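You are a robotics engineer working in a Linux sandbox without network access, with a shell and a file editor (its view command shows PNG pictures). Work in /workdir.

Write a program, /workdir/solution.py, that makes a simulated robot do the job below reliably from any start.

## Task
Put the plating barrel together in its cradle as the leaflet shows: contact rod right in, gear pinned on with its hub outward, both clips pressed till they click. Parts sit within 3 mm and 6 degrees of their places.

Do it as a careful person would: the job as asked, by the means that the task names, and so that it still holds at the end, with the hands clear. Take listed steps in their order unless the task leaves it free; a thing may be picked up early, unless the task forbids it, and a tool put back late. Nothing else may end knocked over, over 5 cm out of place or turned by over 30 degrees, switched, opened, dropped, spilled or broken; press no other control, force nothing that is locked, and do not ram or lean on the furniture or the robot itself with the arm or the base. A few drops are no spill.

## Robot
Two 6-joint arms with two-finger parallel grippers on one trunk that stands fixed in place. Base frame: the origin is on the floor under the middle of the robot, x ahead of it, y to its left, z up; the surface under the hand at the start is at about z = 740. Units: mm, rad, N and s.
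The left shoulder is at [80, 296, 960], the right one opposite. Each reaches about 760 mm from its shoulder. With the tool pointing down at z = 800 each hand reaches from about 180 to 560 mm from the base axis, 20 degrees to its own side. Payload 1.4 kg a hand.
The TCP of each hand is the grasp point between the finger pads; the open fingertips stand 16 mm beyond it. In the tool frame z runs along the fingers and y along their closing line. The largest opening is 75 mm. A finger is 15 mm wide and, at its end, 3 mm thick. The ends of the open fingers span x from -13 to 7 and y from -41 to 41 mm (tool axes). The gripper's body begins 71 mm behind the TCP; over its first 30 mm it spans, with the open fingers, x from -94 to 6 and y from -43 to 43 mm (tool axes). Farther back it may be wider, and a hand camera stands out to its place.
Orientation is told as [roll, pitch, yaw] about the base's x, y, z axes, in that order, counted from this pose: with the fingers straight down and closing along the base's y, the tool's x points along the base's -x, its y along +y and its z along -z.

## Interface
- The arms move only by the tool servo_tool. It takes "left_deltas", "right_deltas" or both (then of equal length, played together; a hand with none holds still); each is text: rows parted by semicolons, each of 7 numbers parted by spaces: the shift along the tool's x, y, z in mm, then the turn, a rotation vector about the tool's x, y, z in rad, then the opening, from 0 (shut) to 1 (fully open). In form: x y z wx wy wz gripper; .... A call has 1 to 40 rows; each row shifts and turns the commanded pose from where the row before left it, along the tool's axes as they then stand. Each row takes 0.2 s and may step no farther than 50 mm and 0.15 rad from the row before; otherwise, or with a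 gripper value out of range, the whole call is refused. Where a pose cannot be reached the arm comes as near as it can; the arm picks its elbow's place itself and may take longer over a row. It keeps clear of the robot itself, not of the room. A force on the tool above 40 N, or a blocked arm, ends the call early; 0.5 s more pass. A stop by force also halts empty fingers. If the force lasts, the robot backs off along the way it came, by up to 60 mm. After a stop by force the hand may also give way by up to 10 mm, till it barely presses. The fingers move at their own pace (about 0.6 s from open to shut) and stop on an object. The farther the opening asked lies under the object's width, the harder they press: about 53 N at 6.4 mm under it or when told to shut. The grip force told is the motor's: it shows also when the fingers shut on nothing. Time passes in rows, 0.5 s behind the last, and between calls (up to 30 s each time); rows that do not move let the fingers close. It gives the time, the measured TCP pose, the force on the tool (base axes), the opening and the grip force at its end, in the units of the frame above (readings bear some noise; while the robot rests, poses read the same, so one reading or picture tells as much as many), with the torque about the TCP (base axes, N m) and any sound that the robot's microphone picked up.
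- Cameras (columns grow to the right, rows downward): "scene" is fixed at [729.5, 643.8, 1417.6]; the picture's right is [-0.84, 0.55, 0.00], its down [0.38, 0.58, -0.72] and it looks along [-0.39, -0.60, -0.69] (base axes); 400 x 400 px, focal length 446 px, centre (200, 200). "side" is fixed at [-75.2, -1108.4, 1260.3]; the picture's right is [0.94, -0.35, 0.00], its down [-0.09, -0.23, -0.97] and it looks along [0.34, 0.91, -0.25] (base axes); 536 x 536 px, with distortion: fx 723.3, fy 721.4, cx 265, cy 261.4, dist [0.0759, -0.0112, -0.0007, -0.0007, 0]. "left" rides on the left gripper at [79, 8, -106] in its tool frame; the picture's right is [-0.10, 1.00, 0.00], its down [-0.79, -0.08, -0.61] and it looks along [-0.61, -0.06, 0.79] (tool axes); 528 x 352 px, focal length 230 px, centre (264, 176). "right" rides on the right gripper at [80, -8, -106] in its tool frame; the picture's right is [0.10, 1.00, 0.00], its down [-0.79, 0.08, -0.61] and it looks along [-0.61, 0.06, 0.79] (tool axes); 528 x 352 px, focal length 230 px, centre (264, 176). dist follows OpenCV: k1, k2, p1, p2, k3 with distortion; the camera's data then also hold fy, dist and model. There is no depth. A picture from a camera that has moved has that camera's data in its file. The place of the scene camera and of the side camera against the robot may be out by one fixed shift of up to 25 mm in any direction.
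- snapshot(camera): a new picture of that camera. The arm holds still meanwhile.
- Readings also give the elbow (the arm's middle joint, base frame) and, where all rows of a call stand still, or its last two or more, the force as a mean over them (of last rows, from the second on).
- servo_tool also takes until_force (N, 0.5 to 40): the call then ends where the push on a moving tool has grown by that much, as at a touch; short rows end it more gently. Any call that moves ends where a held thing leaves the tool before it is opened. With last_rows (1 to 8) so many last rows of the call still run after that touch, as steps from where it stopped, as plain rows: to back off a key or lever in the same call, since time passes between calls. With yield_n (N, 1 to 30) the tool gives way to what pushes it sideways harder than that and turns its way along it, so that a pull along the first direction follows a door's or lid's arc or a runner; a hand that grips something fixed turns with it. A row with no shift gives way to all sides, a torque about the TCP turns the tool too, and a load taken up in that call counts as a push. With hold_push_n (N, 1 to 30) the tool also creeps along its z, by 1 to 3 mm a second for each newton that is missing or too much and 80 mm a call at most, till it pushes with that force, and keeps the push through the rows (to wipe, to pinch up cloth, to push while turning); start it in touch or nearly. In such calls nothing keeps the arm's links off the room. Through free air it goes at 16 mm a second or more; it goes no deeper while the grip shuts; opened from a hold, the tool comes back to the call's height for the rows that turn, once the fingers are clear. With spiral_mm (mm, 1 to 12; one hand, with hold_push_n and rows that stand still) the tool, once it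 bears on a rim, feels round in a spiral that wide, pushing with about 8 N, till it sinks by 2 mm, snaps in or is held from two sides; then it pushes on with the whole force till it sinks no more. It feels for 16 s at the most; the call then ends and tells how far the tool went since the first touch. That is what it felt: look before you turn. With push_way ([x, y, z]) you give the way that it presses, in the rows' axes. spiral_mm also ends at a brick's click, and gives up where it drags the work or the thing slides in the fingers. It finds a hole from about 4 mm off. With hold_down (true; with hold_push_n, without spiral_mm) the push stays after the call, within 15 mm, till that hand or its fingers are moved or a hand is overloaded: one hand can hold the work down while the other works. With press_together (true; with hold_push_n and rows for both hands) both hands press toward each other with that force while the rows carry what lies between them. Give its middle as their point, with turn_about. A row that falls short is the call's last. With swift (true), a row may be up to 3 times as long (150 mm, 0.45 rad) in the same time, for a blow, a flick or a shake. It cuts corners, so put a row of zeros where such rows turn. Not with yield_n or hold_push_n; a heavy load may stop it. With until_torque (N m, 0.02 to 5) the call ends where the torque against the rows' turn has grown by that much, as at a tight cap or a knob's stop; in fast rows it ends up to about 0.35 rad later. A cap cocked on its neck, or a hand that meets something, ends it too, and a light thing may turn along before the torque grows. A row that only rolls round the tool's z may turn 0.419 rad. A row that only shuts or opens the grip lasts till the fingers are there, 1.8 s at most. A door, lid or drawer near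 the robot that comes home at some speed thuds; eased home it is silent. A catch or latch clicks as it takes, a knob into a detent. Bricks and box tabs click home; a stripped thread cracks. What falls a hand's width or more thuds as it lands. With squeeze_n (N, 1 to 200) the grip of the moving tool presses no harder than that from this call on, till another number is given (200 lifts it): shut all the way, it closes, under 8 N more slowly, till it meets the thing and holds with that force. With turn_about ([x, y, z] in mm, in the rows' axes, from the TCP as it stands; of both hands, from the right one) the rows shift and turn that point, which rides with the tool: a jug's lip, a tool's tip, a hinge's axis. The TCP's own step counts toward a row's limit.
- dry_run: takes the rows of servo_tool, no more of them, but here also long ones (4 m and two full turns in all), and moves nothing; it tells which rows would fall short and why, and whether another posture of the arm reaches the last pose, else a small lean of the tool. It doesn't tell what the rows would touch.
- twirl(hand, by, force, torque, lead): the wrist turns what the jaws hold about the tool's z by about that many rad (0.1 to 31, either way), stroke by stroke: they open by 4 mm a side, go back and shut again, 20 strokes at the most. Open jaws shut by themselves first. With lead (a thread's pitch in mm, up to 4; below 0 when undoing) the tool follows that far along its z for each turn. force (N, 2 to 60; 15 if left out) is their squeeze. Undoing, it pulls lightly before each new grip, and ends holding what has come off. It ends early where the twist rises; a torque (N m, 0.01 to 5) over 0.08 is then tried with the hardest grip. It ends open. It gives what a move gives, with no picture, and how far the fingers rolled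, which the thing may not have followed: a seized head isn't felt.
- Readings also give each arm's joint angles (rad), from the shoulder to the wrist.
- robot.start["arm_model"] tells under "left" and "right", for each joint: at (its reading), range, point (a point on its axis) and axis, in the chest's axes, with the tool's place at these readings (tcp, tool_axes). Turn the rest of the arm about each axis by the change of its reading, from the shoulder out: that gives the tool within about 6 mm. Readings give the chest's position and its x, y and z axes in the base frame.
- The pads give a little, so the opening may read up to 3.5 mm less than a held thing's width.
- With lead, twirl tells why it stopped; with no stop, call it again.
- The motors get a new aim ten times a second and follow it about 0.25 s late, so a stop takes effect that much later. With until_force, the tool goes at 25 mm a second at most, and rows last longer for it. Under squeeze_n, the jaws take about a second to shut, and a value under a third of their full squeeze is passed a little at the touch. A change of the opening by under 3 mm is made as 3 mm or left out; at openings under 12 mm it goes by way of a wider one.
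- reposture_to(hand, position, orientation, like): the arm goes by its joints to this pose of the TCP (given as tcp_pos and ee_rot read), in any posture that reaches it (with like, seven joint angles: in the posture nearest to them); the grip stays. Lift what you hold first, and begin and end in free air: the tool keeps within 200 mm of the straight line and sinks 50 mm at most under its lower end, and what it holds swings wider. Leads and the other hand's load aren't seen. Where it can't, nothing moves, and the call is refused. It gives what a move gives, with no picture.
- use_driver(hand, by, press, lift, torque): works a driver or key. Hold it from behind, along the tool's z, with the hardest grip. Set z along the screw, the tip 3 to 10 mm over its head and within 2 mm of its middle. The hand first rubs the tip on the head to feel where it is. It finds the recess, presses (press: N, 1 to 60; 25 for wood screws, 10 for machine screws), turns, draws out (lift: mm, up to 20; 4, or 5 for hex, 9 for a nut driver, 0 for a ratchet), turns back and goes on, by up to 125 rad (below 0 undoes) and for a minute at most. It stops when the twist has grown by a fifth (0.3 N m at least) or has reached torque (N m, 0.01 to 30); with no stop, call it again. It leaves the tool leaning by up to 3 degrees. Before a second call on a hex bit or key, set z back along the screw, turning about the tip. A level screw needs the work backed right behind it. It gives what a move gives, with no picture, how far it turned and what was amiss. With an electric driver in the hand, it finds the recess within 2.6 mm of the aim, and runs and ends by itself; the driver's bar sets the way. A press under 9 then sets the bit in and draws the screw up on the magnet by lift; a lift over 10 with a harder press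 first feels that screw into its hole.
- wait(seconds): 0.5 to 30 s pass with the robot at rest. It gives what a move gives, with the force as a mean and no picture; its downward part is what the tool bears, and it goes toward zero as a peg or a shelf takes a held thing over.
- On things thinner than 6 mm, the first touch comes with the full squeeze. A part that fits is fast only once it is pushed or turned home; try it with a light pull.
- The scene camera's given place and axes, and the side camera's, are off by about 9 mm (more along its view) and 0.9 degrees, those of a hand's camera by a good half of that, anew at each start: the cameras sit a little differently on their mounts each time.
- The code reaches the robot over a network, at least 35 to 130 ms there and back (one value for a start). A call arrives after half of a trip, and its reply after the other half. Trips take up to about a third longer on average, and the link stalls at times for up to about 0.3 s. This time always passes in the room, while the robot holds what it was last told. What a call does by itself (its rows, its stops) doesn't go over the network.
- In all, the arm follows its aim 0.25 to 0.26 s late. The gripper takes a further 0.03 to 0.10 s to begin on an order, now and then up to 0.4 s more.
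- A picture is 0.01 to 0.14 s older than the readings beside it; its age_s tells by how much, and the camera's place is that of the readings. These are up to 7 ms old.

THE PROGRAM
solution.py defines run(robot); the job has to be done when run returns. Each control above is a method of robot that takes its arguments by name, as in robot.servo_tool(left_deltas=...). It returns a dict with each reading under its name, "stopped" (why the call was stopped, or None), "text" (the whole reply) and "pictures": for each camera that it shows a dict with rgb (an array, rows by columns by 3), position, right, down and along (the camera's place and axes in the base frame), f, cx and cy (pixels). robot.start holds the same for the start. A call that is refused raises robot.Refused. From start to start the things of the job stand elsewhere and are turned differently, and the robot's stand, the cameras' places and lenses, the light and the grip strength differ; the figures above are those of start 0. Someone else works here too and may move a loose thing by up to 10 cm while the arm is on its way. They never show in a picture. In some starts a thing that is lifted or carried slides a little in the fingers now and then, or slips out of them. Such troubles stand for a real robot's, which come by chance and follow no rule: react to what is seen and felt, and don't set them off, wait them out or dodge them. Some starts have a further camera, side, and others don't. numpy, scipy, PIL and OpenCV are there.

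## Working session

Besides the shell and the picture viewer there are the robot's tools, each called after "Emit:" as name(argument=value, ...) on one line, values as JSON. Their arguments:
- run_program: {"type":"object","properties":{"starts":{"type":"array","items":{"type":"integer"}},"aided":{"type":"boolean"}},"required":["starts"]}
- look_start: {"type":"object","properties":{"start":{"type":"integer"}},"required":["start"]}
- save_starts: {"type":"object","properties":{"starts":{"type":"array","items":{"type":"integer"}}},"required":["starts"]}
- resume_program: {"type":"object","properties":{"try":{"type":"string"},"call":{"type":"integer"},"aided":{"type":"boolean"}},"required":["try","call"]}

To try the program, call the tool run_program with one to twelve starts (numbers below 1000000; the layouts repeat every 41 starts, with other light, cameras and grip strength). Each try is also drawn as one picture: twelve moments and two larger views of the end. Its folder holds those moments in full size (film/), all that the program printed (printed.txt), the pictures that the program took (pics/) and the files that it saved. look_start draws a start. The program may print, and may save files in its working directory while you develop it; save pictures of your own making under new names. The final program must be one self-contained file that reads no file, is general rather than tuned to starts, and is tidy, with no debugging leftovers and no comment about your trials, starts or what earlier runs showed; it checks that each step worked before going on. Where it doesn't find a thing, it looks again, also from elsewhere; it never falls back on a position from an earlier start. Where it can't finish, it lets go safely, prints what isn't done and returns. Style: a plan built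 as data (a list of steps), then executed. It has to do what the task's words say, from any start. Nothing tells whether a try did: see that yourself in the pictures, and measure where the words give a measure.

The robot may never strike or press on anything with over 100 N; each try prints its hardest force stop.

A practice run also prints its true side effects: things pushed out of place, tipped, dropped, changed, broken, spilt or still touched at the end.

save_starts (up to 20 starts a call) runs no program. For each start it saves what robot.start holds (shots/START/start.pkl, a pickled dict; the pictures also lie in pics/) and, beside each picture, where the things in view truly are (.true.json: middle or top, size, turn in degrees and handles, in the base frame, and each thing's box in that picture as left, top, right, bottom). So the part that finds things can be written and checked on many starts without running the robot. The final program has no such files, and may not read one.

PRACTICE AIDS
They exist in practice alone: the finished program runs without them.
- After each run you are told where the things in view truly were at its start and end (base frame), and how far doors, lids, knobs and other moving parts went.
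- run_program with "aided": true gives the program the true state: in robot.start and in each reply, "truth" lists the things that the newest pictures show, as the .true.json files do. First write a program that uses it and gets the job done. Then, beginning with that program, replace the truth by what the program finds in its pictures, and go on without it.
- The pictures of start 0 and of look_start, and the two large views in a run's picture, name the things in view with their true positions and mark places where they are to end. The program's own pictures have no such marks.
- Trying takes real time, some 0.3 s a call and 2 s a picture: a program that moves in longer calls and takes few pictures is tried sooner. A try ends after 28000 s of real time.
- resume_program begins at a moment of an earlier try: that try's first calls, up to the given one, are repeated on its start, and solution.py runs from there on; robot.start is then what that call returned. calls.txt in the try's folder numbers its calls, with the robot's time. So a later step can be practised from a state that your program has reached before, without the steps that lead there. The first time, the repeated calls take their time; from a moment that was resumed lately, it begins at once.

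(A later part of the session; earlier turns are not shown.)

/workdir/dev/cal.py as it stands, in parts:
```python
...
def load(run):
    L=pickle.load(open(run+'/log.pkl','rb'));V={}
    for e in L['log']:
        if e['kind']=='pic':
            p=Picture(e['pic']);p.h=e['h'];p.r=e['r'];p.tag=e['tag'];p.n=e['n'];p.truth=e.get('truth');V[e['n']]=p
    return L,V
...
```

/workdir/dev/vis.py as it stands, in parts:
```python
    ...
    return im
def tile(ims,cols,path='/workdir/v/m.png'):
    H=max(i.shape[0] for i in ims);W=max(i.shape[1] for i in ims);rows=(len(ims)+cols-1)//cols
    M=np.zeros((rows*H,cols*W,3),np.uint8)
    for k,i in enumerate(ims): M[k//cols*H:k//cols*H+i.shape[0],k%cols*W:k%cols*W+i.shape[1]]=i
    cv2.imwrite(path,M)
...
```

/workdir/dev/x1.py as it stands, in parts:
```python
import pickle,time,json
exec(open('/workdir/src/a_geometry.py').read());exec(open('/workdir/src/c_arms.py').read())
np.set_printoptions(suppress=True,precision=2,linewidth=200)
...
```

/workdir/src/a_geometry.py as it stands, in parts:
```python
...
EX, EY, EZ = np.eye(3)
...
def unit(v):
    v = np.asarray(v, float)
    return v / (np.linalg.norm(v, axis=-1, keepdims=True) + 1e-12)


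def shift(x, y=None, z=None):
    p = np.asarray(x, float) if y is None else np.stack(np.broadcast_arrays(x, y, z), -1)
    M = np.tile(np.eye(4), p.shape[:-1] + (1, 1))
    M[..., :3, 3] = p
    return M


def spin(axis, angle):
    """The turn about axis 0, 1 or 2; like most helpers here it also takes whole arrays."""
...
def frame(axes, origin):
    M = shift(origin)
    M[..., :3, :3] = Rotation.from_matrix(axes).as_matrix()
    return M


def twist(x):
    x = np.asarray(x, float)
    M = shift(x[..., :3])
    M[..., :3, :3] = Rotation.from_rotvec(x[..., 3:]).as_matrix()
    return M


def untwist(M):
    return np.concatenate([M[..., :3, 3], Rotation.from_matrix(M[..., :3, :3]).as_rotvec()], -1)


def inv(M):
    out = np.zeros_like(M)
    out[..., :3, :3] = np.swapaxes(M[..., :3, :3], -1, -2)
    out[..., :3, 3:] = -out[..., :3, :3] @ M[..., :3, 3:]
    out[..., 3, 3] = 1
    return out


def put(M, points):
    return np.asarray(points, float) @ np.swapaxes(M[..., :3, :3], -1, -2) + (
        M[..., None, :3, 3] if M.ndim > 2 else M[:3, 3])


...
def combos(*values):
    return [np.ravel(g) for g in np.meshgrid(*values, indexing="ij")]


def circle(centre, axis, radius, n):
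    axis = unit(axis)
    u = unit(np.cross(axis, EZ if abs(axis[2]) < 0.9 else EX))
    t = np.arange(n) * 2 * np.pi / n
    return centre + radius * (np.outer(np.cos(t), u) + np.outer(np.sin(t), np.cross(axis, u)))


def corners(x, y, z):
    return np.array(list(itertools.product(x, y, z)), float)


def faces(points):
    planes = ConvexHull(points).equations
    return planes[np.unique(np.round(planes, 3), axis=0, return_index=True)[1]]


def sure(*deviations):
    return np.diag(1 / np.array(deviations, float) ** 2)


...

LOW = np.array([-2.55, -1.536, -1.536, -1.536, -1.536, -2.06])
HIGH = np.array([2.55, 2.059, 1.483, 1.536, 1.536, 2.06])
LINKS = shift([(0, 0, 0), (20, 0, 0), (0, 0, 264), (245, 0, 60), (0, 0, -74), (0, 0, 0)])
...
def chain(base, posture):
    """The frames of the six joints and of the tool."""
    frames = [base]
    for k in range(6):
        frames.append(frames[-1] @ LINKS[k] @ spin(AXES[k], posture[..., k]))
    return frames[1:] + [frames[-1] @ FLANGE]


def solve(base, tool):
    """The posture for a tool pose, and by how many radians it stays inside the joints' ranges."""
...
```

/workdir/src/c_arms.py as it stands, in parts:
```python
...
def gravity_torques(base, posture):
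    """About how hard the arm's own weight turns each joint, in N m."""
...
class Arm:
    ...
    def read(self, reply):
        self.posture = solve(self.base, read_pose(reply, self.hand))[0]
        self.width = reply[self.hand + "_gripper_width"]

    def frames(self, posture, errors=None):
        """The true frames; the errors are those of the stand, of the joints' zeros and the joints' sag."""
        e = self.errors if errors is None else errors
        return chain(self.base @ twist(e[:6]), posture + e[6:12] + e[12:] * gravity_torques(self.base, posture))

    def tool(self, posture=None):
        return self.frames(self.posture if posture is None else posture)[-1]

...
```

```bash
cd /workdir; cat > dev/t5.py <<'EOF'
import pickle,sys,numpy as np
np.set_printoptions(suppress=True,precision=2,linewidth=200)
for run in sys.argv[1:]:
  print(run)
  for e in pickle.load(open(f'runs/{run}/log.pkl','rb'))['log']:
    if e['kind']=='move' and e['tag'] not in('stair','rest','ramp'):
        x={k:v for k,v in e['r'].items() if not k.startswith(('left_','right_','chest')) and k not in('text','t','truth','stopped') and 'allow a turn' not in k}
        err=np.abs(e['posture']-e['told']).max()
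        if x or err>.035: print(e['n'],e['h'],len(e['Q']),e['told'],(e['posture']-e['told']),str(x)[:300])
EOF
python dev/t5.py 007_start0 007_start22 008_start0 008_start22 | head -50
```

```text
007_start0
9 left 8 [ 0.13  1.04 -0.9   0.08 -0.58  0.74] [-0.08 -0.08  0.13 -0.13  0.12 -0.03] {'left hand out of reach, approached as far as the arm can': 'row 7 (row 7: joint 4 at its end (1 is at the shoulder); short by 8.0 mm and 0.052 rad)'}
11 left 5 [ 0.12  0.71 -0.36 -0.48 -0.58  1.55] [-0.07 -0.04  0.06 -0.05  0.11 -0.1 ] {}
13 left 4 [-0.23  0.34 -0.15 -0.37 -0.02  1.95] [-0.1  -0.08  0.18 -0.16  0.09 -0.07] {}
15 left 7 [-0.58  0.96 -0.96 -0.12  0.57  1.59] [-0.1  -0.15  0.42 -0.3   0.11 -0.02] {}
17 left 4 [-0.88  0.78 -0.47 -0.4   0.88  1.46] [-0.1  -0.03  0.29 -0.25  0.11 -0.04] {}
19 left 3 [-0.96  0.4   0.14 -0.47  0.88  1.9 ] [-0.09  0.03  0.2  -0.19  0.12 -0.04] {}
21 left 8 [-0.49 -0.06  0.81 -1.42  0.31  1.84] [-0.05  0.03  0.15 -0.2   0.09 -0.14] {}
23 left 5 [ 0.16  0.16  0.73 -1.43 -0.64  1.45] [-0.04  0.02  0.01 -0.07  0.1  -0.12] {}
25 left 23 [-0.92  0.32  0.43 -1.25  0.62  0.17] [-0.08  0.04  0.2  -0.27  0.08 -0.13] {}
27 left 4 [-0.74  0.49 -0.19 -0.56  0.41 -0.18] [-0.11 -0.03  0.24 -0.25  0.15 -0.03] {}
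29 left 9 [-0.87  1.01 -0.95  0.02  0.58 -1.01] [-0.1  -0.12  0.44 -0.29  0.12  0.03] {}
31 left 7 [-0.4   0.48 -0.27 -0.22 -0.27 -1.73] [-0.1  -0.06  0.2  -0.15  0.16  0.01] {}
33 left 4 [-0.12  0.25  0.29 -0.74 -0.67 -1.89] [-0.07 -0.02  0.09 -0.07  0.13 -0.08] {}
35 left 5 [-0.5  -0.04  0.66 -1.15  0.04 -1.63] [-0.07  0.    0.15 -0.15  0.07 -0.13] {}
37 left 4 [-0.96 -0.14  0.91 -1.41  0.38 -0.93] [-0.07  0.07  0.18 -0.23  0.05 -0.16] {}
39 left 7 [-0.11 -0.09  0.75 -1.39 -0.6  -0.92] [-0.06  0.01  0.08 -0.08  0.09 -0.15] {}
41 left 8 [-0.27  0.98 -0.96 -0.01 -0.44 -1.84] [-0.09 -0.14  0.32 -0.25  0.12  0.  ] {}
43 left 25 [-0.29  0.93 -0.93  0.11 -0.    1.35] [-0.09 -0.13  0.32 -0.23  0.12 -0.04] {}
007_start22
5 left 5 [-0.61 -0.39  0.95 -1.33  0.36  0.42] [ 0.01 -0.    0.   -0.   -0.04 -0.03] {}
9 left 5 [-1.03 -0.46  1.12 -1.27  0.42 -0.87] [-0.    0.01 -0.   -0.01  0.02  0.04] {}
11 left 4 [-0.35 -0.08  0.48 -0.81 -0.3  -1.48] [ 0.   -0.01  0.   -0.04  0.04  0.03] {}
15 left 5 [-0.17 -0.53  1.13 -1.28 -0.46 -1.24] [ 0.   -0.   -0.01  0.06 -0.03 -0.03] {}
19 left 5 [-1.11  0.7  -0.14 -0.39  1.01  0.22] [ 0.   -0.01  0.   -0.02 -0.04 -0.02] {}
23 left 10 [-0.62  0.8  -0.62  0.09  0.21 -1.42] [ 0.1  -0.09  0.08 -0.14 -0.12  0.17] {'left hand out of reach, approached as far as the arm can': 'row 8 (row 8: joint 4 at its end (1 is at the shoulder); short by 4.0 mm and 0.07 rad)'}
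25 left 9 [ 0.03  1.03 -0.97  0.49 -0.61 -1.91] [-0.06 -0.36  0.66 -0.53  0.06  0.25] {'left hand out of reach, approached as far as the arm can': 'row 7 (row 7: joint 4 at its end (1 is at the shoulder); short by 7.0 mm and 0.07 rad)'}
27 left 16 [-0.12  0.98 -0.96 -0.09 -0.42  0.54] [-0.06 -0.28  0.56 -0.4   0.14  0.12] {}
29 left 9 [-0.6   0.86 -0.91  0.08  0.53  1.62] [-0.04  0.    0.19 -0.13  0.03  0.1 ] {'left hand out of reach, approached as far as the arm can': 'row 9 (row 9: joint 4 at its end (1 is at the shoulder); short by 12.0 mm and 0.122 rad)'}
31 left 5 [-0.32  0.43 -0.14 -0.43  0.16  1.79] [-0.06  0.01  0.17 -0.13  0.08  0.1 ] {}
33 left 6 [ 0.15  0.41  0.14 -0.72 -0.62  1.18] [-0.03 -0.05  0.23 -0.23  0.1   0.12] {}
35 left 5 [ 0.38  0.06  0.82 -1.26 -0.74  1.2 ] [-0.04 -0.01  0.2  -0.26  0.09  0.09] {}
37 left 6 [-0.28 -0.38  0.77 -0.77  0.07  1.87] [-0.15  0.04  0.15 -0.18  0.08  0.15] {}
39 left 7 [-0.92 -0.06  0.69 -1.01  0.91  1.87] [-0.07  0.19  0.   -0.01  0.04  0.18] {}
41 left 23 [ 0.2   0.83 -0.38  0.17 -0.81  1.96] [-0.07 -0.2   0.33 -0.34  0.11  0.09] {'left hand out of reach, approached as far as the arm can': 'row 22 (row 22: joint 6 at its end (1 is at the shoulder); short by 20.0 mm and 0.14 rad)'}
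43 left 18 [-0.33  0.2   0.23 -0.89  0.    0.99] [-0.15 -0.07  0.26 -0.21  0.17  0.03] {}
008_start0
5 left 16 [-0.29  0.93 -0.93  0.11 -0.    1.35] [-0.09 -0.1   0.18 -0.16  0.09 -0.3 ] {'left hand out of reach, approached as far as the arm can': 'row 14 (row 14: joint 4 at its end (1 is at the shoulder); short by 7.0 mm and 0.122 rad)'}
6 left 4 [-0.29  0.93 -0.93  0.11 -0.    1.35] [-0.07 -0.08  0.19 -0.15  0.1  -0.27] {'left hand out of reach, approached as far as the arm can': 'row 1 (row 1: joint 4 at its end (1 is at the shoulder); short by 8.0 mm and 0.035 rad)'}
8 left 4 [-0.29  0.93 -0.93  0.11 -0.    1.35] [-0.07 -0.1   0.22 -0.17  0.09 -0.28] {}
10 left 4 [-0.29  0.93 -0.93  0.11 -0.    1.35] [-0.05 -0.07  0.23 -0.16  0.13 -0.25] {'left hand out of reach, approached as far as the arm can': 'row 1 (row 1: joint 4 at its end (1 is at the shoulder); short by 9.0 mm and 0.035 rad)'}
12 left 4 [-0.29  0.93 -0.93  0.11 -0.    1.35] [-0.04 -0.08  0.24 -0.16  0.13 -0.26] {}
72 left 9 [-0.18  0.11 -0.02 -0.09  0.01  0.17] [ 0.08 -0.09  0.15 -0.19 -0.01 -0.47] {}
87 right 3 [ 0.83  0.57 -0.22 -0.76 -0.08  1.37] [-0.   -0.01  0.01 -0.05  0.01 -0.01] {}
91 right 5 [ 0.62  0.96 -0.89 -0.47  0.47  1.41] [ 0.   -0.01  0.01  0.01 -0.04 -0.02] {}
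111 right 3 [ 0.39  0.92 -0.73 -0.6   0.41 -1.51] [ 0.   -0.01  0.01 -0.04 -0.02 -0.03] {}
008_start22
79 right 2 [ 0.89  0.5  -0.15 -1.11  0.06 -0.7 ] [ 0.    0.01 -0.01  0.05  0.01  0.02] {}
85 right 10 [ 0.95  0.89 -0.84 -0.5  -0.15  0.34] [ 0.   -0.03  0.05 -0.02  0.   -0.01] {}
87 right 4 [ 0.63  0.65 -0.37 -0.78  0.46  0.53] [ 0.    0.    0.01  0.02 -0.04 -0.02] {}
```

```bash
cd /workdir; python - <<'EOF'
s=open('src/a_geometry.py').read()
s=s.replace("LOW = np.array([-2.55, -1.536, -1.536, -1.536, -1.536, -2.06])","LOW = np.array([-2.55, -1.536, -1.536, -3.107, -1.536, -2.06])").replace("HIGH = np.array([2.55, 2.059, 1.483, 1.536, 1.536, 2.06])","HIGH = np.array([2.55, 2.059, 1.483, -0.035, 1.536, 2.06])")
open('src/a_geometry.py','w').write(s)
EOF
cat > src/b_vision.py <<'EOF'
# ---------------------------------------------------------------- shapes, and fitting them to pictures

class Shape:
    """A thing as convex solids, with points along the edges that a camera can see."""

    def __init__(self, step):
        self.step = step
        self.points, self.tangents, self.weights = np.zeros((0, 3)), np.zeros((0, 3)), np.zeros(0)
        self.hulls, self.solids, self.rounds = [], [], []

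    def add(self, points, tangents, weight):
        self.points = np.vstack([self.points, points])
        self.tangents = np.vstack([self.tangents, unit(tangents)])
        self.weights = np.r_[self.weights, np.full(len(points), weight)]

    def path(self, points, weight=1.0, shut=False):
        points = np.array(points, float)
        for a, b in zip(points, np.roll(points, -1, 0) if shut else points[1:]):
            length = np.linalg.norm(b - a)
            n = max(1, round((length - 2) / self.step))
            along = 0.5 + ((np.arange(n) + 0.5) / n - 0.5) * max(0, 1 - 2 / length)
            self.add(a + np.outer(along, b - a), np.tile(b - a, (n, 1)), weight)

    def ring(self, centre, axis, radius, weight=1.0):
        points = circle(np.array(centre, float), axis, radius, max(8, round(6.3 * radius / self.step)))
        self.add(points, np.cross(axis, points - centre), weight)

    def solid(self, points):
        self.hulls.append(np.array(points, float))
        self.solids.append(faces(self.hulls[-1]))

    def prism(self, near, far, weight=1.0):
        self.solid(np.vstack([near, far]))
        if weight:
            self.path(near, weight, True)
            self.path(far, weight, True)
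            for edge in zip(near, far):
                self.path(edge, weight)

    def box(self, x, y, z, weight=1.0):
        base = [(x[0], y[0]), (x[1], y[0]), (x[1], y[1]), (x[0], y[1])]
        self.prism([(*p, z[0]) for p in base], [(*p, z[1]) for p in base], weight)

    def round(self, a, b, radii, rims=(1, 1), weight=1.0):
        a, b = np.array(a, float), np.array(b, float)
        self.solid(np.vstack([circle(a, b - a, radii[0], 16), circle(b, b - a, radii[1], 16)]))
        for centre, radius, rim in zip((a, b), radii, rims):
            if rim:
                self.ring(centre, b - a, radius, rim)
        if weight:
            self.rounds.append((a, b, radii, weight))

    def edges(self, eye):
        """The sharp edges, and the outlines of the round solids as seen from there."""
        points, tangents, weights = [self.points], [self.tangents], [self.weights]
        for a, b, (ra, rb), weight in self.rounds:
            axis = unit(b - a)
            toward = eye - a - axis * ((eye - a) @ axis)
            lean = min(0.99, (ra + rb) / 2 / (np.linalg.norm(toward) + 1e-9))
            n = max(2, round(np.linalg.norm(b - a) / self.step))
            for sign in (1, -1):
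                out = lean * unit(toward) + sign * np.sqrt(1 - lean ** 2) * np.cross(axis, unit(toward))
                side = b + rb * out - a - ra * out
                points.append(a + ra * out + np.outer((np.arange(n) + 0.5) / n, side))
                tangents.append(np.tile(unit(side), (n, 1)))
                weights.append(np.full(n, weight))
        return np.vstack(points), np.vstack(tangents), np.concatenate(weights)

    def hides(self, eye, points, grow=-0.15):
        hidden = np.zeros(len(points), bool)
        for planes in self.solids:
            slope = (points - eye) @ planes[:, :3].T
            at = (grow - planes[:, :3] @ eye - planes[:, 3]) / np.where(np.abs(slope) < 1e-9, 1e-9, slope)
            hidden |= np.where(slope < 0, at, 0).max(1) < np.where(slope >= 0, at, 1).min(1).clip(max=1)
        return hidden


class Lens:
    """What a hand camera would see. A view takes a shape into the camera's frame."""

    def __init__(self, data):
        self.focal = data["f"]
        self.centre = np.array([data["cx"], data["cy"]]) - 0.5
        self.size = np.array(data["rgb"].shape[1::-1])

    def project(self, points):
        return points[..., :2] / np.maximum(points[..., 2:], 1) * self.focal + self.centre

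    def ray(self, pixel):
        return np.r_[(pixel - self.centre) / self.focal, 1]

    def open_to(self, points, covers):
        """Which points lie in the picture, clear of the covers: (shape, view, growth) each."""
        pixels = self.project(points)
        seen = (points[:, 2] > 15) & (pixels > 2).all(1) & (pixels < self.size - 3).all(1)
        for shape, view, grow in covers:
            back = inv(view)
            seen[seen] = ~shape.hides(back[:3, 3], put(back, points[seen]), grow)
        return seen

    def outline(self, shape, view, covers=()):
        """The edge points in sight, with their pixels, their normals in the picture and their weights."""
        points, tangents, weights = shape.edges(inv(view)[:3, 3])
        seen = self.open_to(put(view, points), [(shape, view, -0.15), *covers])
        points, pixels = points[seen], self.project(put(view, points[seen]))
        run = self.project(put(view, points + tangents[seen])) - pixels
        spacing = np.minimum(1, np.linalg.norm(run, axis=1) * shape.step / 3)
        return points, pixels, unit(run[:, ::-1] * [-1, 1]), weights[seen] * spacing

    def slopes(self, view, points, normals):
        """How far edge points move along their normals as the shape shifts and turns in its own frame."""
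        at = put(view, points)
        push = (self.focal / at[:, 2:] * np.c_[normals, -(normals * at[:, :2]).sum(1) / at[:, 2]]) @ view[:3, :3]
        return np.c_[push, np.cross(points, push)]


class Picture(Lens):
    GAMMA = 2.4

    def __init__(self, data):
        super().__init__(data)
        self.rgb = data["rgb"].astype(np.float32)
        self.linear = cv2.GaussianBlur((self.rgb / 255 + 0.05) ** self.GAMMA, (0, 0), 0.6)
        self.maps = {}

    def edge_maps(self, spread):
        """For eight directions: how much of such an edge lies near each pixel."""
        if spread not in self.maps:
            smooth = cv2.GaussianBlur(self.rgb, (0, 0), 0.85)
            gain = 0.25 / np.sqrt(20 + smooth.mean(2, keepdims=True))
            gx, gy = cv2.Sobel(smooth, -1, 1, 0) * gain, cv2.Sobel(smooth, -1, 0, 1) * gain
            xx, xy, yy = (gx * gx).sum(2), (gx * gy).sum(2), (gy * gy).sum(2)
            disc = cv2.getStructuringElement(cv2.MORPH_ELLIPSE, (2 * int(spread) + 1,) * 2)
            maps = []
            for angle in np.arange(8) * np.pi / 8:
                c, s = float(np.cos(angle)), float(np.sin(angle))
                power = c * c * xx + 2 * c * s * xy + s * s * yy
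                edge = (power / (xx + yy + 1e-6)) ** 6 * power / (power + 3)
                maps.append(cv2.GaussianBlur(cv2.dilate(edge, disc), (0, 0), 0.6 * spread))
            self.maps[spread] = np.array(maps)
        return self.maps[spread]

    def agreement(self, pixels, normals, weights, spread):
        """How well each of many placings of an outline lies on the picture's edges."""
        direction = np.round(np.arctan2(normals[:, 1], normals[:, 0]) * 8 / np.pi).astype(int) % 8
        at = np.round(pixels).astype(int)
        inside = ((at >= 0) & (at < self.size)).all(-1)
        found = self.edge_maps(spread)[direction, at[..., 1] * inside, at[..., 0] * inside]
        return np.where(inside, found, 0.1) @ weights / weights.sum()

    def crossings(self, pixels, normals, reach):
        """The steps in colour along each normal: where they lie and how clear they are."""
        along = np.arange(-reach - 1, reach + 1.01, 0.5)
        lines = pixels[:, None] + along[:, None] * normals[:, None]
        beside = (normals[:, ::-1] * [1, -1])[:, None]
        light = sum(cv2.remap(self.linear, (lines + k * beside).astype(np.float32), None, cv2.INTER_LINEAR,
                              borderMode=cv2.BORDER_REPLICATE) for k in (-1, 0, 1)) / 3
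        step = np.linalg.norm(light[:, 2:] - light[:, :-2], axis=2)
        a, b, c = step[:, :-2], step[:, 1:-1], step[:, 2:]
        peak = (b > a) & (b >= c)
        shown = 255 * light ** (1 / self.GAMMA)
        height = peak * 0.6 * np.linalg.norm(shown[:, 4:] - shown[:, :-4], axis=2) / np.sqrt(8 + shown[:, 2:-2].mean(2))
        clear = height ** 2 / (height ** 2 + 1) * np.minimum(1, height / (0.5 * height.max(1, keepdims=True) + 1e-9))
        return along[2:-2] + 0.25 * peak * (a - c) / np.minimum(a - 2 * b + c, -1e-9), clear

    def search(self, shape, view, moves, covers=(), spread=1.5, keep=3):
        """The views that suit best among those made by these moves in the camera's frame."""
        points, _, normals, weights = self.outline(shape, view, covers)
        if len(points) < 6:
            return []
        few = slice(None, None, 1 + len(points) // 160)
        points = put(view, points[few]).astype(np.float32)
        marks = np.concatenate([self.agreement(self.project(put(some, points)), normals[few], weights[few], spread)
                                for some in np.array_split(moves, 1 + len(moves) // 2000)])
        middles = self.project(put(moves, points.mean(0)[None])[:, 0])
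        found = []
        for _ in range(keep):
            best = marks.argmax()
            found.append(moves[best] @ view)
            marks[np.abs(middles - middles[best]).max(1) < 2 * spread] = -1
        return found


class Fit:
    """A shape's pose, fitted to the edges in one or more pictures: (picture, camera's pose, covers) each."""

    def __init__(self, shape, sights, pose, expected, prior, blurs=(2.5, 1.5, 1, 0.7, 0.5)):
        self.pose, self.information, self.quality, self.amount = pose, np.zeros((6, 6)), 0.0, 0.0
        for blur in blurs:
            slopes, places, clear, weights = [], [], [], []
            for picture, camera, covers in sights:
                view = inv(camera) @ self.pose
                points, pixels, normals, weight = picture.outline(shape, view, covers)
                if len(points):
                    found = picture.crossings(pixels, normals, max(2.5, np.ceil(2 * blur)))
                    for pile, more in zip((slopes, places, clear, weights),
                                          (picture.slopes(view, points, normals), *found, weight)):
                        pile.append(more)
            if sum(map(len, weights)) < 6:
                self.quality = 0.0
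                return
            slopes, places, clear, weights = map(np.concatenate, (slopes, places, clear, weights))
            off, move, rows = untwist(inv(expected) @ self.pose), np.zeros(6), np.arange(len(weights))
            for _ in range(3):
                match = clear / (1 + ((places - (slopes @ move)[:, None]) / blur) ** 2) ** 2
                best = match.argmax(1)
                trust = weights * match[rows, best] / (0.25 + blur ** 2 / 2)
                self.information = slopes.T @ (slopes * trust[:, None])
                move = np.linalg.solve(self.information + prior, slopes.T @ (trust * places[rows, best]) - prior @ off)
            self.pose = self.pose @ twist(move)
            self.amount = weights.sum()
            self.quality = weights @ match[rows, best] / self.amount
EOF
cat > src/d_shapes.py <<'EOF'
# ---------------------------------------------------------------- the shapes of the hand and of the parts

def gripper_shape(side, width):
    """The fingers' edges as the hand's own camera sees them, and the solids that block its sight."""
    shape = Shape(2.5)

    def on(finger, points):
        return (np.array(points, float) * [1, finger, 1] + [0, finger * width / 2, 0]) * [1, side, 1]

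    for finger in (-1, 1):
        shape.path(on(finger, [(5.1, 2.4, 15.8), (6, 6.7, -12), (6.2, 20.1, -44.5)]))
        shape.path(on(finger, [(0, 0.4, 18), (-7.9, 0.6, 18.4), (-19.3, 0.4, 4.9), (-50.2, 2.4, -29.7)]))
        waist = list(corners((6, -34.5), (0.3, 6.7), (-12,)))
        shape.solid(on(finger, waist + list(corners((6, -8), (0, 2.4), (18,)))))
        shape.solid(on(finger, waist + [(6, 25, -53), (-60, 2, -40)] + list(corners((6, -80), (3, 24), (-61,)))))
    shape.solid(on(1, corners((6.4, -45), (-36, 25), (-61.5, -74))))
    shape.solid(corners((-1, -88), (-45, 45), (-68, -100)))
    for finger, line in ((-1, [(3.7, 26.2, -53.3), (6.1, 24, -60.2)]), (-1, [(3, 24.3, -60.8), (-40, 24.3, -60.7)]),
                         (1, [(4.5, 23.3, -52), (4.1, 23.5, -67)]), (1, [(-3.3, 24.6, -68.1), (-38.7, 24.6, -68.2)]),
                         (1, [(6.3, -30, -63.1), (6.5, -11, -63.3)]), (1, [(2.4, -36.1, -63.7), (1.8, -35.7, -70.4)])):
        shape.path(on(finger, line))
    shape.path([(-1.7, -20.3 * side, -69.1), (-1.5, 0.7 * side, -69.4)])
    return shape


def nominal_mount(side):
    right, along = np.array([-0.0973 * side, 0.9953, 0]), np.array([-0.609, -0.0595 * side, 0.791])
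    return frame(np.c_[right, np.cross(along, right), along], (79.5, 7.7 * side, -106.4))


def drum_shape():
    """Origin on the axis, in the middle of the body; the bush points along y."""
    shape = Shape(4.0)
    section = [(-23.1, -40), (23.1, -40), (46.2, 0), (25, 36.7), (25, 52), (-25, 52), (-25, 36.7), (-46.2, 0)]
    ends = [np.array([(x, y, z) for x, z in section]) for y in (-73, 73)]
    for rows in ([0, 1, 2, 3, 6, 7], [3, 4, 5, 6]):
        shape.solid(np.vstack([end[rows] for end in ends]))
    for end in ends:
        shape.path(end, shut=True)
    for k, edge in enumerate(zip(*ends)):
        shape.path(edge, 0.3 if k in (3, 6) else 1)
    shape.path([(-21, -65, 52), (21, -65, 52), (21, 65, 52), (-21, 65, 52)], shut=True)
    shape.step = 2.5
    shape.round((0, 73, 0), (0, 95, 0), (11, 11))
    shape.ring((0, 95, 0), EY, 3.5)
    shape.round((0, -73, 0), (0, -85, 0), (11, 11), (0, 0.5), 0.5)
    shape.box((-6, 6), (-119, -85), (-6, 6))
    shape.ring((0, -111.5, 6), EZ, 2.5)
    shape.step = 3.0
    shape.box((-48, 48), (-84, 84), (-68, -42), 0)
    for y in (-1, 1):
        shape.box((-30, 30), (y * 74, y * 84), (-45, -26), 0)
        for x in (-1, 1):
            shape.box((x * 24, x * 46), (y * 40, y * 64), (-45, -16), 0)
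    return shape
EOF
cat > dev/env.py <<'EOF'
import glob,pickle,sys,time,os
for f in sorted(glob.glob('/workdir/src/*.py')): exec(compile(open(f).read(),f,'exec'))
np.set_printoptions(suppress=True,precision=2,linewidth=200)
def draw(pic,items,sc=3,crop=None,gain=1.0):
    im=cv2.resize((255*(pic.rgb[...,::-1]/255)**(1/gain)).astype(np.uint8),None,fx=sc,fy=sc,interpolation=cv2.INTER_CUBIC)
    for U,col in items:
        for u in U: cv2.circle(im,tuple(np.round(((u+.5)*sc-.5)*16).astype(int)),12,col,-1,cv2.LINE_AA,4)
    if crop is not None: im=im[int(max(0,crop[1])*sc):int(crop[3]*sc),int(max(0,crop[0])*sc):int(crop[2]*sc)]
    return im
def tile(ims,cols,path='/workdir/v/m.png',labels=None):
    H=max(i.shape[0] for i in ims);W=max(i.shape[1] for i in ims);rows=(len(ims)+cols-1)//cols
    M=np.zeros((rows*H,cols*W,3),np.uint8)
    for k,i in enumerate(ims):
        M[k//cols*H:k//cols*H+i.shape[0],k%cols*W:k%cols*W+i.shape[1]]=i
        if labels: cv2.putText(M,str(labels[k]),(k%cols*W+3,k//cols*H+14),0,0.5,(0,255,255),1)
    cv2.imwrite(path,M)
EOF
cat > dev/t6.py <<'EOF'
exec(open('/workdir/dev/env.py').read())
DR=drum_shape()
def mounts(side,pics):
    N=nominal_mount(side);g=gripper_shape(side,75);g.solids=[];X0=inv(N);mv=shift(*combos(np.arange(-11,11.1,1.3),np.arange(-11,11.1,1.3),np.arange(-21,21.1,3)))
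    pr=sure(8,8,8,.008,.008,.008);X=pics[0].search(g,X0,mv,keep=1)[0];F=Fit(g,[(pics[0],np.eye(4),())],X,X0,pr)
    each=np.array([untwist(inv(F.pose)@Fit(g,[(p,np.eye(4),())],F.pose,X0,pr,(1,.7,.5)).pose) for p in pics[1:]])
    A=Fit(g,[(p,np.eye(4),()) for p in pics],F.pose,X0,pr,(1,.7,.5))
    print('mount',untwist(inv(X0)@F.pose)*[1,1,1,57,57,57],round(F.quality,2),'all',untwist(inv(F.pose)@A.pose)*[1,1,1,57,57,57],round(A.quality,2),'sd',each.std(0)*[1,1,1,57,57,57])
    return inv(A.pose)
out={}
for run,h,D in(('007_start0','left',(495,100)),('008_start0','right',(495,100)),('007_start22','left',(445,150)),('008_start22','right',(445,150)),('008_start22','left',(445,150))):
    L=pickle.load(open(f'runs/{run}/log.pkl','rb'));E=[e for e in L['log'] if e['kind']=='pic' and e['h']==h];A=Arm(h,L['start']);P=[Picture(e['pic']) for e in E]
    t=time.time();m=mounts(A.side,P);cov=[(gripper_shape(A.side,75),inv(m),1.5)];res=[]
    for e,p in list(zip(E,P))[1:]:
        X0=inv(A.tool(e['posture'])@m)@shift(*D,808);c=X0[:3,3]
        dx,dy,dz,r=combos(np.arange(-45,46,3.),np.arange(-45,46,3.),[-16,0,16],[-.08,-.04,0,.04,.08])
        mv=shift(c+np.c_[dx,dy,0*dx]+np.outer(dz,unit(c)))@spin(2,r)@shift(-c)
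        F=max((Fit(DR,[(p,np.eye(4),cov)],X,X0,sure(20,20,20,.06,.06,.06),(4,2.5,1.5,1,.7,.5)) for X in p.search(DR,X0,mv,cov,2.5,3)),key=lambda f:f.quality)
        res.append((e['posture'],F.pose,F.information,F.quality))
    print(run,h,np.array([r[3] for r in res]),time.time()-t);out[run,h]=(A.base,m,res,D)
pickle.dump(out,open('dev/cal4.pkl','wb'))
EOF
python dev/t6.py
```

```text
mount [-0.92 -3.23  7.58  0.04 -0.15  0.24] 0.75 all [0.09 0.27 0.02 0.41 0.05 0.47] 0.6 sd [0.12 0.11 0.04 0.18 0.07 0.14]
007_start0 left [0.59 0.71 0.62 0.72 0.6  0.74 0.62 0.51 0.5  0.49 0.54 0.55 0.62 0.67 0.68 0.68 0.71 0.58 0.65 0.65] 4.855302333831787
mount [-1.42  1.91 -0.33 -0.37 -0.26 -0.41] 0.75 all [-0.07  0.06 -0.06 -0.06 -0.1  -0.01] 0.64 sd [0.14 0.06 0.04 0.09 0.08 0.09]
008_start0 right [0.61 0.72 0.65 0.52 0.55 0.65 0.63 0.63 0.67 0.54 0.57 0.68 0.63 0.6  0.46 0.65 0.73 0.44 0.65 0.61] 4.95204758644104
mount [-3.72 -1.92  1.11  0.09 -0.22 -0.31] 0.64 all [ 0.02  0.02 -0.04  0.01 -0.03 -0.01] 0.63 sd [0.1  0.04 0.04 0.06 0.06 0.05]
007_start22 left [0.54 0.45 0.42 0.5  0.67 0.58 0.46 0.64 0.5  0.62 0.67 0.64 0.69 0.58 0.63 0.74 0.59 0.62 0.49 0.65] 5.100890398025513
mount [ 4.88  2.33 -0.32 -0.43  0.36 -0.29] 0.84 all [ 0.03 -0.02 -0.02 -0.01  0.01 -0.08] 0.6 sd [0.18 0.1  0.07 0.09 0.09 0.11]
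008_start22 right [0.55 0.53 0.52 0.51 0.53 0.69 0.51 0.55 0.76 0.66 0.47 0.48 0.47 0.39 0.63 0.55 0.59 0.65 0.47 0.44] 4.719420671463013
mount [-3.72 -1.92  1.11  0.09 -0.22 -0.31] 0.64 all [-0.03  0.07 -0.04 -0.02 -0.06  0.03] 0.64 sd [0.05 0.03 0.02 0.03 0.02 0.03]
008_start22 left [0.64 0.62 0.63 0.61 0.64 0.57 0.63 0.3  0.63] 2.205644130706787
```

```bash
cd /workdir; cat > dev/t7.py <<'EOF'
exec(open('/workdir/dev/env.py').read())
from scipy.optimize import least_squares
out=pickle.load(open('dev/cal4.pkl','rb'));st=pickle.load(open('shots/0/start.pkl','rb'))
def go(key,sd,show=False,train=None):
    base,m,res,D=out[key];A=Arm(key[1],st);A.base=base;D=shift(*D,808)
    Q=np.array([r[0] for r in res]);X=np.array([r[1] for r in res])
    C=np.array([np.linalg.inv(r[2])+np.diag(np.array([.4,.4,.4,.002,.002,.002])**2) for r in res]);W=np.linalg.cholesky(np.linalg.inv(C))
    def err(x): return untwist(inv(X)@inv(A.frames(Q,x[:18])[-1]@twist(x[18:24])@m)@D)
    k=slice(None) if train is None else train
    r=least_squares(lambda z:np.r_[np.einsum('nij,ni->nj',W,err(z*sd))[k].ravel(),z],np.zeros(24),loss='soft_l1',f_scale=2);x=r.x*sd;e=err(x)
    print(key,'rms',np.sqrt((e**2).mean(0))*[1,1,1,57,57,57],'cost %.0f'%r.cost)
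    if show: print('   base',x[:6]*[1,1,1,57,57,57],'zero',x[6:12]*57,'sag mrad/Nm',x[12:18]*1000,'tool',x[18:]*[1,1,1,57,57,57])
    return e,Q
z=1e-6
for name,sd in(('zero',[z]*6+[.06]*6+[z]*6+[.3]*3+[.003]*3),('zero+sag',[z]*6+[.06]*6+[.03]*6+[.3]*3+[.003]*3),('all',[3,3,3,.01,.01,.01]+[.06]*6+[.03]*6+[.3]*3+[.003]*3),('all+tool',[3,3,3,.01,.01,.01]+[.06]*6+[.03]*6+[3]*3+[.03]*3)):
    print(name)
    for key in list(out)[:4]: e,Q=go(key,np.array(sd),name!='zero')
print(np.c_[e*[1,1,1,57,57,57],Q])
r=out['008_start22','left'][2]
for a in r[1:]: print(untwist(inv(r[1][1])@a[1])*[1,1,1,57,57,57],(a[0]-r[1][0])*1000,untwist(inv(chain(out['008_start22','left'][0],r[1][0])[-1]@out['008_start22','left'][1]@r[1][1])@chain(out['008_start22','left'][0],a[0])[-1]@out['008_start22','left'][1]@a[1])*[1,1,1,57,57,57])
EOF
python dev/t7.py
```

```text
zero
('007_start0', 'left') rms [0.9  1.   0.84 0.22 0.41 0.23] cost 190
('008_start0', 'right') rms [1.07 1.28 2.34 0.23 1.04 0.32] cost 258
('007_start22', 'left') rms [1.41 0.97 1.67 0.28 0.38 0.27] cost 275
('008_start22', 'right') rms [1.65 1.02 0.82 0.24 0.85 0.23] cost 225
zero+sag
('007_start0', 'left') rms [0.55 0.73 0.48 0.33 0.45 0.23] cost 146
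   base [-0.  0.  0.  0. -0. -0.] zero [-0.87 -0.85  0.22 -1.12  2.07  0.63] sag mrad/Nm [ 0.    0.74  1.69 -0.78 13.61 -0.  ] tool [ 0.94 -0.09 -3.38  0.36 -0.23  0.02]
('008_start0', 'right') rms [0.86 1.24 2.06 0.23 1.07 0.31] cost 200
   base [ 0. -0. -0. -0. -0. -0.] zero [-0.24  2.07 -1.44  1.78 -0.53  2.71] sag mrad/Nm [ 0.   -1.3  -0.28  7.02  2.81  0.  ] tool [ 1.98  0.44 -0.12 -0.59 -0.04 -0.1 ]
('007_start22', 'left') rms [0.86 0.85 0.65 0.46 0.38 0.26] cost 182
   base [-0. -0. -0.  0. -0. -0.] zero [-0.23 -1.98  0.47 -1.88  0.15  0.02] sag mrad/Nm [-0.    2.18  3.07  5.22 13.88 -0.  ] tool [ 0.76 -0.27 -4.02  0.28 -0.22  0.06]
('008_start22', 'right') rms [1.6  0.85 0.68 0.3  0.88 0.27] cost 201
   base [ 0. -0.  0. -0. -0.  0.] zero [ 0.19 -0.9  -0.32 -0.43  0.02  1.51] sag mrad/Nm [ 0.    0.89  2.52 -2.16 18.88 -0.  ] tool [ 1.63  0.2  -0.65 -0.36 -0.09 -0.05]
all
('007_start0', 'left') rms [0.56 0.74 0.37 0.21 0.27 0.2 ] cost 92
   base [-4.39 -0.55 -0.44 -0.31 -1.05 -0.02] zero [-0.61  0.82 -0.36 -1.05  2.02  0.51] sag mrad/Nm [ 0.    0.28  0.92  5.6  26.62 -0.  ] tool [ 1.12 -0.08 -1.62  0.41 -0.25  0.02]
('008_start0', 'right') rms [0.8  0.96 1.93 0.23 1.1  0.27] cost 156
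   base [ 4.76 -1.14  1.46 -0.14 -0.64  0.  ] zero [ 0.17  1.68 -2.4   1.75 -0.25  2.21] sag mrad/Nm [ 0.   -0.72  5.48 -0.82 17.9  -0.  ] tool [ 1.83  0.1  -0.19 -0.51 -0.16 -0.03]
('007_start22', 'left') rms [0.79 0.81 0.47 0.18 0.18 0.23] cost 100
   base [-5.98  0.16  1.26 -0.05 -0.76 -0.  ] zero [-0.    0.24 -0.21 -1.8   0.1  -0.11] sag mrad/Nm [-0.    0.62  1.44  9.51 16.97  0.  ] tool [ 1.16 -0.11 -1.14  0.37 -0.22  0.03]
('008_start22', 'right') rms [1.45 0.81 0.68 0.22 0.79 0.19] cost 166
   base [-4.56 -2.39  2.5   0.05 -0.51  0.  ] zero [ 0.02  1.02 -1.17 -0.71  0.18  1.49] sag mrad/Nm [-0.   -0.04  2.24  0.44 11.24 -0.  ] tool [ 1.51  0.09 -0.13 -0.37  0.01 -0.03]
all+tool
('007_start0', 'left') rms [0.53 0.7  0.38 0.2  0.26 0.21] cost 73
   base [-3.22 -1.08 -2.38 -0.28 -0.97 -0.02] zero [-0.6   0.39 -0.23 -0.9   2.03  0.42] sag mrad/Nm [-0.    0.59  0.89  3.75 21.72 -0.  ] tool [ 1.11 -0.16 -3.09  0.43 -0.28 -0.06]
('008_start0', 'right') rms [0.8  0.98 1.91 0.24 1.09 0.27] cost 142
   base [ 4.97 -0.41  0.75 -0.25 -0.49  0.  ] zero [ 0.12  1.41 -2.12  1.81 -0.26  1.88] sag mrad/Nm [-0.   -0.66  4.69 -1.08 12.35  0.  ] tool [ 2.03 -0.18 -0.97 -0.53 -0.19 -0.41]
('007_start22', 'left') rms [0.78 0.8  0.45 0.18 0.14 0.23] cost 84
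   base [-5.32 -0.33 -0.07 -0.03 -0.71  0.  ] zero [ 0.03  0.05 -0.14 -1.72  0.11 -0.11] sag mrad/Nm [ 0.    0.75  1.43  7.43 11.08  0.  ] tool [ 1.21 -0.09 -2.45  0.4  -0.23  0.05]
('008_start22', 'right') rms [1.45 0.81 0.69 0.21 0.79 0.2 ] cost 156
   base [-4.71 -1.76  2.42 -0.03 -0.38 -0.  ] zero [-0.04  0.93 -1.18 -0.65  0.16  1.29] sag mrad/Nm [-0.   -0.05  2.19 -0.66  6.73  0.  ] tool [ 1.76 -0.1  -0.75 -0.4  -0.02 -0.29]
[[-0.91  1.2   0.05 -0.06 -0.09 -0.08  0.5   0.55 -0.16 -1.03  0.58 -0.6 ]
 [-0.74  0.07  0.31 -0.13  0.    0.07  0.84  0.76 -0.54 -0.82  0.19 -0.53]
 [ 1.39  0.42  0.1   0.18 -0.06 -0.1   0.89  0.51 -0.16 -1.07  0.07 -0.68]
 [-0.73  0.11 -0.28 -0.07  0.08  0.09  0.8   0.2   0.35 -1.36 -0.   -0.75]
 [-1.71  0.45  0.32 -0.29  0.17 -0.05  1.15  0.66 -0.32 -1.   -0.43 -0.14]
 [-2.05  0.5   0.12 -0.24  0.16  0.08  0.95  0.85 -0.79 -0.52 -0.15  0.32]
 [ 0.85 -0.47 -0.02  0.27  0.19 -0.12  0.63  0.65 -0.36 -0.76  0.42  0.51]
 [ 0.59  0.52  0.46  0.14 -0.2  -0.03  0.73  0.43  0.13 -1.1   0.56  0.81]
 [-1.36 -0.37  0.6  -0.54  0.03  0.02  1.    0.49 -0.13 -0.96 -0.01  1.14]
 [ 1.02 -0.38 -0.17  0.04 -0.11 -0.17  1.03  0.26  0.35 -1.28 -0.14  1.12]
 [ 0.65 -0.23 -0.06  0.2   0.12 -0.23  1.25  0.45  0.24 -1.39 -0.66  0.24]
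 [ 1.61 -0.4   0.25  0.15  0.09 -0.23  0.57  0.97 -0.93 -0.18  0.61  1.12]
 [ 1.75 -0.8  -0.47 -0.08 -0.03 -0.52  0.95  0.71 -0.47 -0.65 -0.44 -1.27]
 [-3.81  1.48  2.81 -0.24 -3.48 -0.11  0.9   0.92 -0.9  -0.21 -0.33 -1.57]
 [ 1.74 -0.67 -0.12 -0.01 -0.22 -0.13  0.72  0.61 -0.44 -0.42  0.02 -1.6 ]
 [-0.38  1.16  0.02  0.17 -0.14  0.3   0.92  0.41  0.03 -0.71 -0.13 -1.84]
 [ 1.12 -1.02 -0.34  0.31 -0.23 -0.2   0.56  0.39  0.05 -0.89  0.23 -1.94]
 [-1.    0.19 -0.12  0.1   0.18  0.27  0.46  1.02 -0.9  -0.31  0.55 -1.36]
 [-0.88  0.18  0.3  -0.12 -0.09  0.19  1.11  0.34  0.25 -1.37 -0.75 -1.87]
 [ 0.52 -2.04 -0.42 -0.19  0.15  0.19  1.18  0.69 -0.28 -0.68 -0.77 -1.86]]
[0. 0. 0. 0. 0. 0.] [0. 0. 0. 0. 0. 0.] [ 0. -0.  0. -0.  0. -0.]
[-6.59  9.79 -9.05  1.27  1.82  2.41] [ -0.79 -15.57  -1.87 -19.4  -24.95 -28.19] [ 0.88  1.61 -0.33  0.13  0.    0.27]
[-0.58 -0.17 -3.23  0.34  0.12  0.32] [ 4.05 -4.19 -5.99  7.59 -4.59 -6.41] [-0.16  0.49 -0.22  0.23  0.01  0.11]
[ -8.55  11.08 -10.2    1.36   1.85   2.36] [ -2.51  -9.19 -13.21 -14.5  -23.25 -24.87] [ 0.63  1.87 -0.61  0.21  0.03  0.33]
[ 35.24 -65.99  72.58  -5.7  -11.93  -9.64] [87.68 74.2  84.98 77.43 67.19 67.9 ] [ 1.45  2.7  -0.99 -0.01  0.2   0.4 ]
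[ 16.12 -25.28  22.82  -2.25  -4.36  -3.59] [27.31 28.47 18.4  40.64 28.08 24.76] [ 0.25 -0.62 -0.1   0.02  0.08 -0.04]
[ 38.9  -63.19  70.67  -9.36 -11.93 -13.84] [84.94 78.14 85.76 70.98 73.44 69.6 ] [ 5.42  6.49 -4.74 -3.77 -0.13 -3.38]
[ 15.55 -25.3   23.29  -2.36  -4.2   -3.74] [26.25 26.81 22.28 35.34 30.58 26.67] [ 0.35 -0.67  0.21 -0.05  0.04 -0.1 ]
```

```bash
cd /workdir; cat > dev/t8.py <<'EOF'
exec(open('/workdir/dev/env.py').read())
from scipy.optimize import least_squares
out=pickle.load(open('dev/cal4.pkl','rb'));st=pickle.load(open('shots/0/start.pkl','rb'))
def dirs(key):
    L=pickle.load(open(f'runs/{key[0]}/log.pkl','rb'));o=[];prev=None;d=np.zeros(6)
    for e in L['log']:
        if e['h']!=key[1]:continue
        if e['kind']=='move':
            Q=e['Q'] if prev is None else np.vstack([prev,e['Q']]);prev=e['told']
            for s in np.diff(Q,axis=0): d=np.clip(d+s/.01,-1,1)
        else:o.append(d)
    return np.array(o[1:])
DD={k:dirs(k) for k in list(out)[:4]}
def go(key,sd,show=False,train=None):
    base,m,res,D=out[key];A=Arm(key[1],st);A.base=base;D=shift(*D,808)
    Q=np.array([r[0] for r in res]);X=np.array([r[1] for r in res]);tq=np.tanh(gravity_torques(base,Q)/.1)
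    C=np.array([np.linalg.inv(r[2])+np.diag(np.array([.3,.3,.3,.0015,.0015,.0015])**2) for r in res]);W=np.linalg.cholesky(np.linalg.inv(C))
    def err(x): return untwist(inv(X)@inv(A.frames(Q+DD[key]*x[24:30]+tq*x[30:36],x[:18])[-1]@twist(x[18:24])@m)@D)
    k=slice(None) if train is None else train
    r=least_squares(lambda z:np.r_[np.einsum('nij,ni->nj',W,err(z*sd))[k].ravel(),z],np.zeros(len(sd)),loss='soft_l1',f_scale=2);x=r.x*sd;e=err(x)
    print(key,'mad',1.48*np.median(np.abs(e),0)*[1,1,1,57,57,57],'cost %.0f'%r.cost)
    if show: print('   base',x[:6]*[1,1,1,57,57,57],'zero',x[6:12]*57,'sag',x[12:18]*1000,'\n   tool',x[18:24]*[1,1,1,57,57,57],'play',x[24:30]*1000,'gplay',x[30:]*1000)
    return e,Q
z=1e-6
for name,sd in(('all',[3,3,3,.01,.01,.01]+[.06]*6+[.01]*6+[2]*3+[.01]*3+[.005]*6+[z,z,z,.005,.005,z]),('nobase',[z]*6+[.06]*6+[.01]*6+[2]*3+[.01]*3+[.005]*6+[z,z,z,.005,.005,z])):
    print(name)
    for key in DD: e,Q=go(key,np.array(sd),True)
EOF
python dev/t8.py
```

```text
all
('007_start0', 'left') mad [0.27 0.71 0.26 0.28 0.12 0.25] cost 88
   base [-3.67 -1.34 -1.44 -0.32 -0.94 -0.02] zero [-0.54  0.52 -0.02 -1.14  2.03  0.42] sag [ 0.    0.52  0.28  2.27  9.53 -0.  ] 
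   tool [ 1.31 -0.22 -2.88  0.42 -0.25  0.  ] play [-0.25 -0.25  0.46  0.6  -0.84 -0.21] gplay [ 0.   -0.    0.    2.98  2.72  0.  ]
('008_start0', 'right') mad [0.82 0.96 0.27 0.17 0.26 0.25] cost 169
   base [ 5.7  -0.11 -0.38 -0.26 -0.54  0.  ] zero [ 0.15  0.74 -1.59  1.82 -0.25  2.17] sag [ 0.    0.15  3.36  2.   13.32  0.  ] 
   tool [ 1.93  0.06 -0.94 -0.55 -0.22 -0.06] play [ 0.63 -1.07  0.17  0.55 -0.2  -0.29] gplay [ 0.   -0.   -0.    0.26  0.05  0.  ]
('007_start22', 'left') mad [0.43 0.48 0.41 0.22 0.12 0.2 ] cost 68
   base [-5.52 -0.22  0.08 -0.07 -0.75  0.  ] zero [ 0.01  0.24 -0.02 -1.83  0.12 -0.14] sag [ 0.    0.59  0.92  5.37 -7.79  0.  ] 
   tool [ 1.26 -0.05 -2.52  0.4  -0.21  0.01] play [-0.74 -0.28 -0.9   0.95 -0.1  -0.39] gplay [0.   0.   0.   3.03 5.4  0.  ]
('008_start22', 'right') mad [0.91 0.83 0.33 0.22 0.14 0.13] cost 182
   base [-4.13 -1.26  2.51  0.15 -0.54 -0.  ] zero [-0.01  0.87  0.09 -0.97  0.12  1.52] sag [ -0.    -0.    -0.35   2.94 -13.74   0.  ] 
   tool [ 1.68  0.06 -0.48 -0.36 -0.01 -0.05] play [ 0.17 -0.48 -0.29  1.9  -1.43  0.69] gplay [-0.    0.   -0.   -0.01  5.15  0.  ]
nobase
('007_start0', 'left') mad [0.32 0.69 0.27 0.36 0.4  0.39] cost 144
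   base [ 0. -0. -0.  0. -0. -0.] zero [-0.87 -0.81  0.38 -1.23  2.06  0.6 ] sag [-0.    0.85  1.14 -1.45 -3.04 -0.  ] 
   tool [ 1.21 -0.11 -3.99  0.37 -0.27 -0.01] play [-0.22 -0.57  0.36  0.86 -0.39 -1.09] gplay [0.   0.   0.   1.5  3.43 0.  ]
('008_start0', 'right') mad [0.84 1.38 0.62 0.22 0.26 0.26] cost 235
   base [-0. -0. -0. -0. -0.  0.] zero [-0.26  1.92 -1.32  1.71 -0.5   2.73] sag [-0.   -0.98 -0.73  8.11  2.59 -0.  ] 
   tool [ 2.14  0.53 -0.4  -0.59 -0.06 -0.1 ] play [ 0.15 -0.78  0.12  0.4  -0.9   0.27] gplay [-0.   0.   0.   0.3 -1.1  0. ]
('007_start22', 'left') mad [0.51 0.73 0.54 0.4  0.43 0.33] cost 161
   base [-0.  0.  0.  0. -0. -0.] zero [-0.25 -1.85  0.67 -2.02  0.15 -0.01] sag [ -0.     2.06   2.45   4.59 -10.56   0.  ] 
   tool [ 1.03  0.01 -4.63  0.31 -0.29 -0.  ] play [-0.15 -0.41 -1.23  1.17  0.14 -0.36] gplay [ 0.   -0.    0.    1.78  6.18  0.  ]
('008_start22', 'right') mad [1.08 0.84 0.4  0.28 0.3  0.22] cost 210
   base [ 0. -0. -0. -0. -0. -0.] zero [ 0.21 -0.61  0.78 -0.71 -0.02  1.49] sag [  0.     0.58  -0.57   0.6  -15.17  -0.  ] 
   tool [ 1.76  0.24 -1.65 -0.32 -0.09 -0.06] play [ 0.64 -0.66 -0.56  2.27 -0.83  0.65] gplay [0.   0.   0.   0.06 5.32 0.  ]
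```

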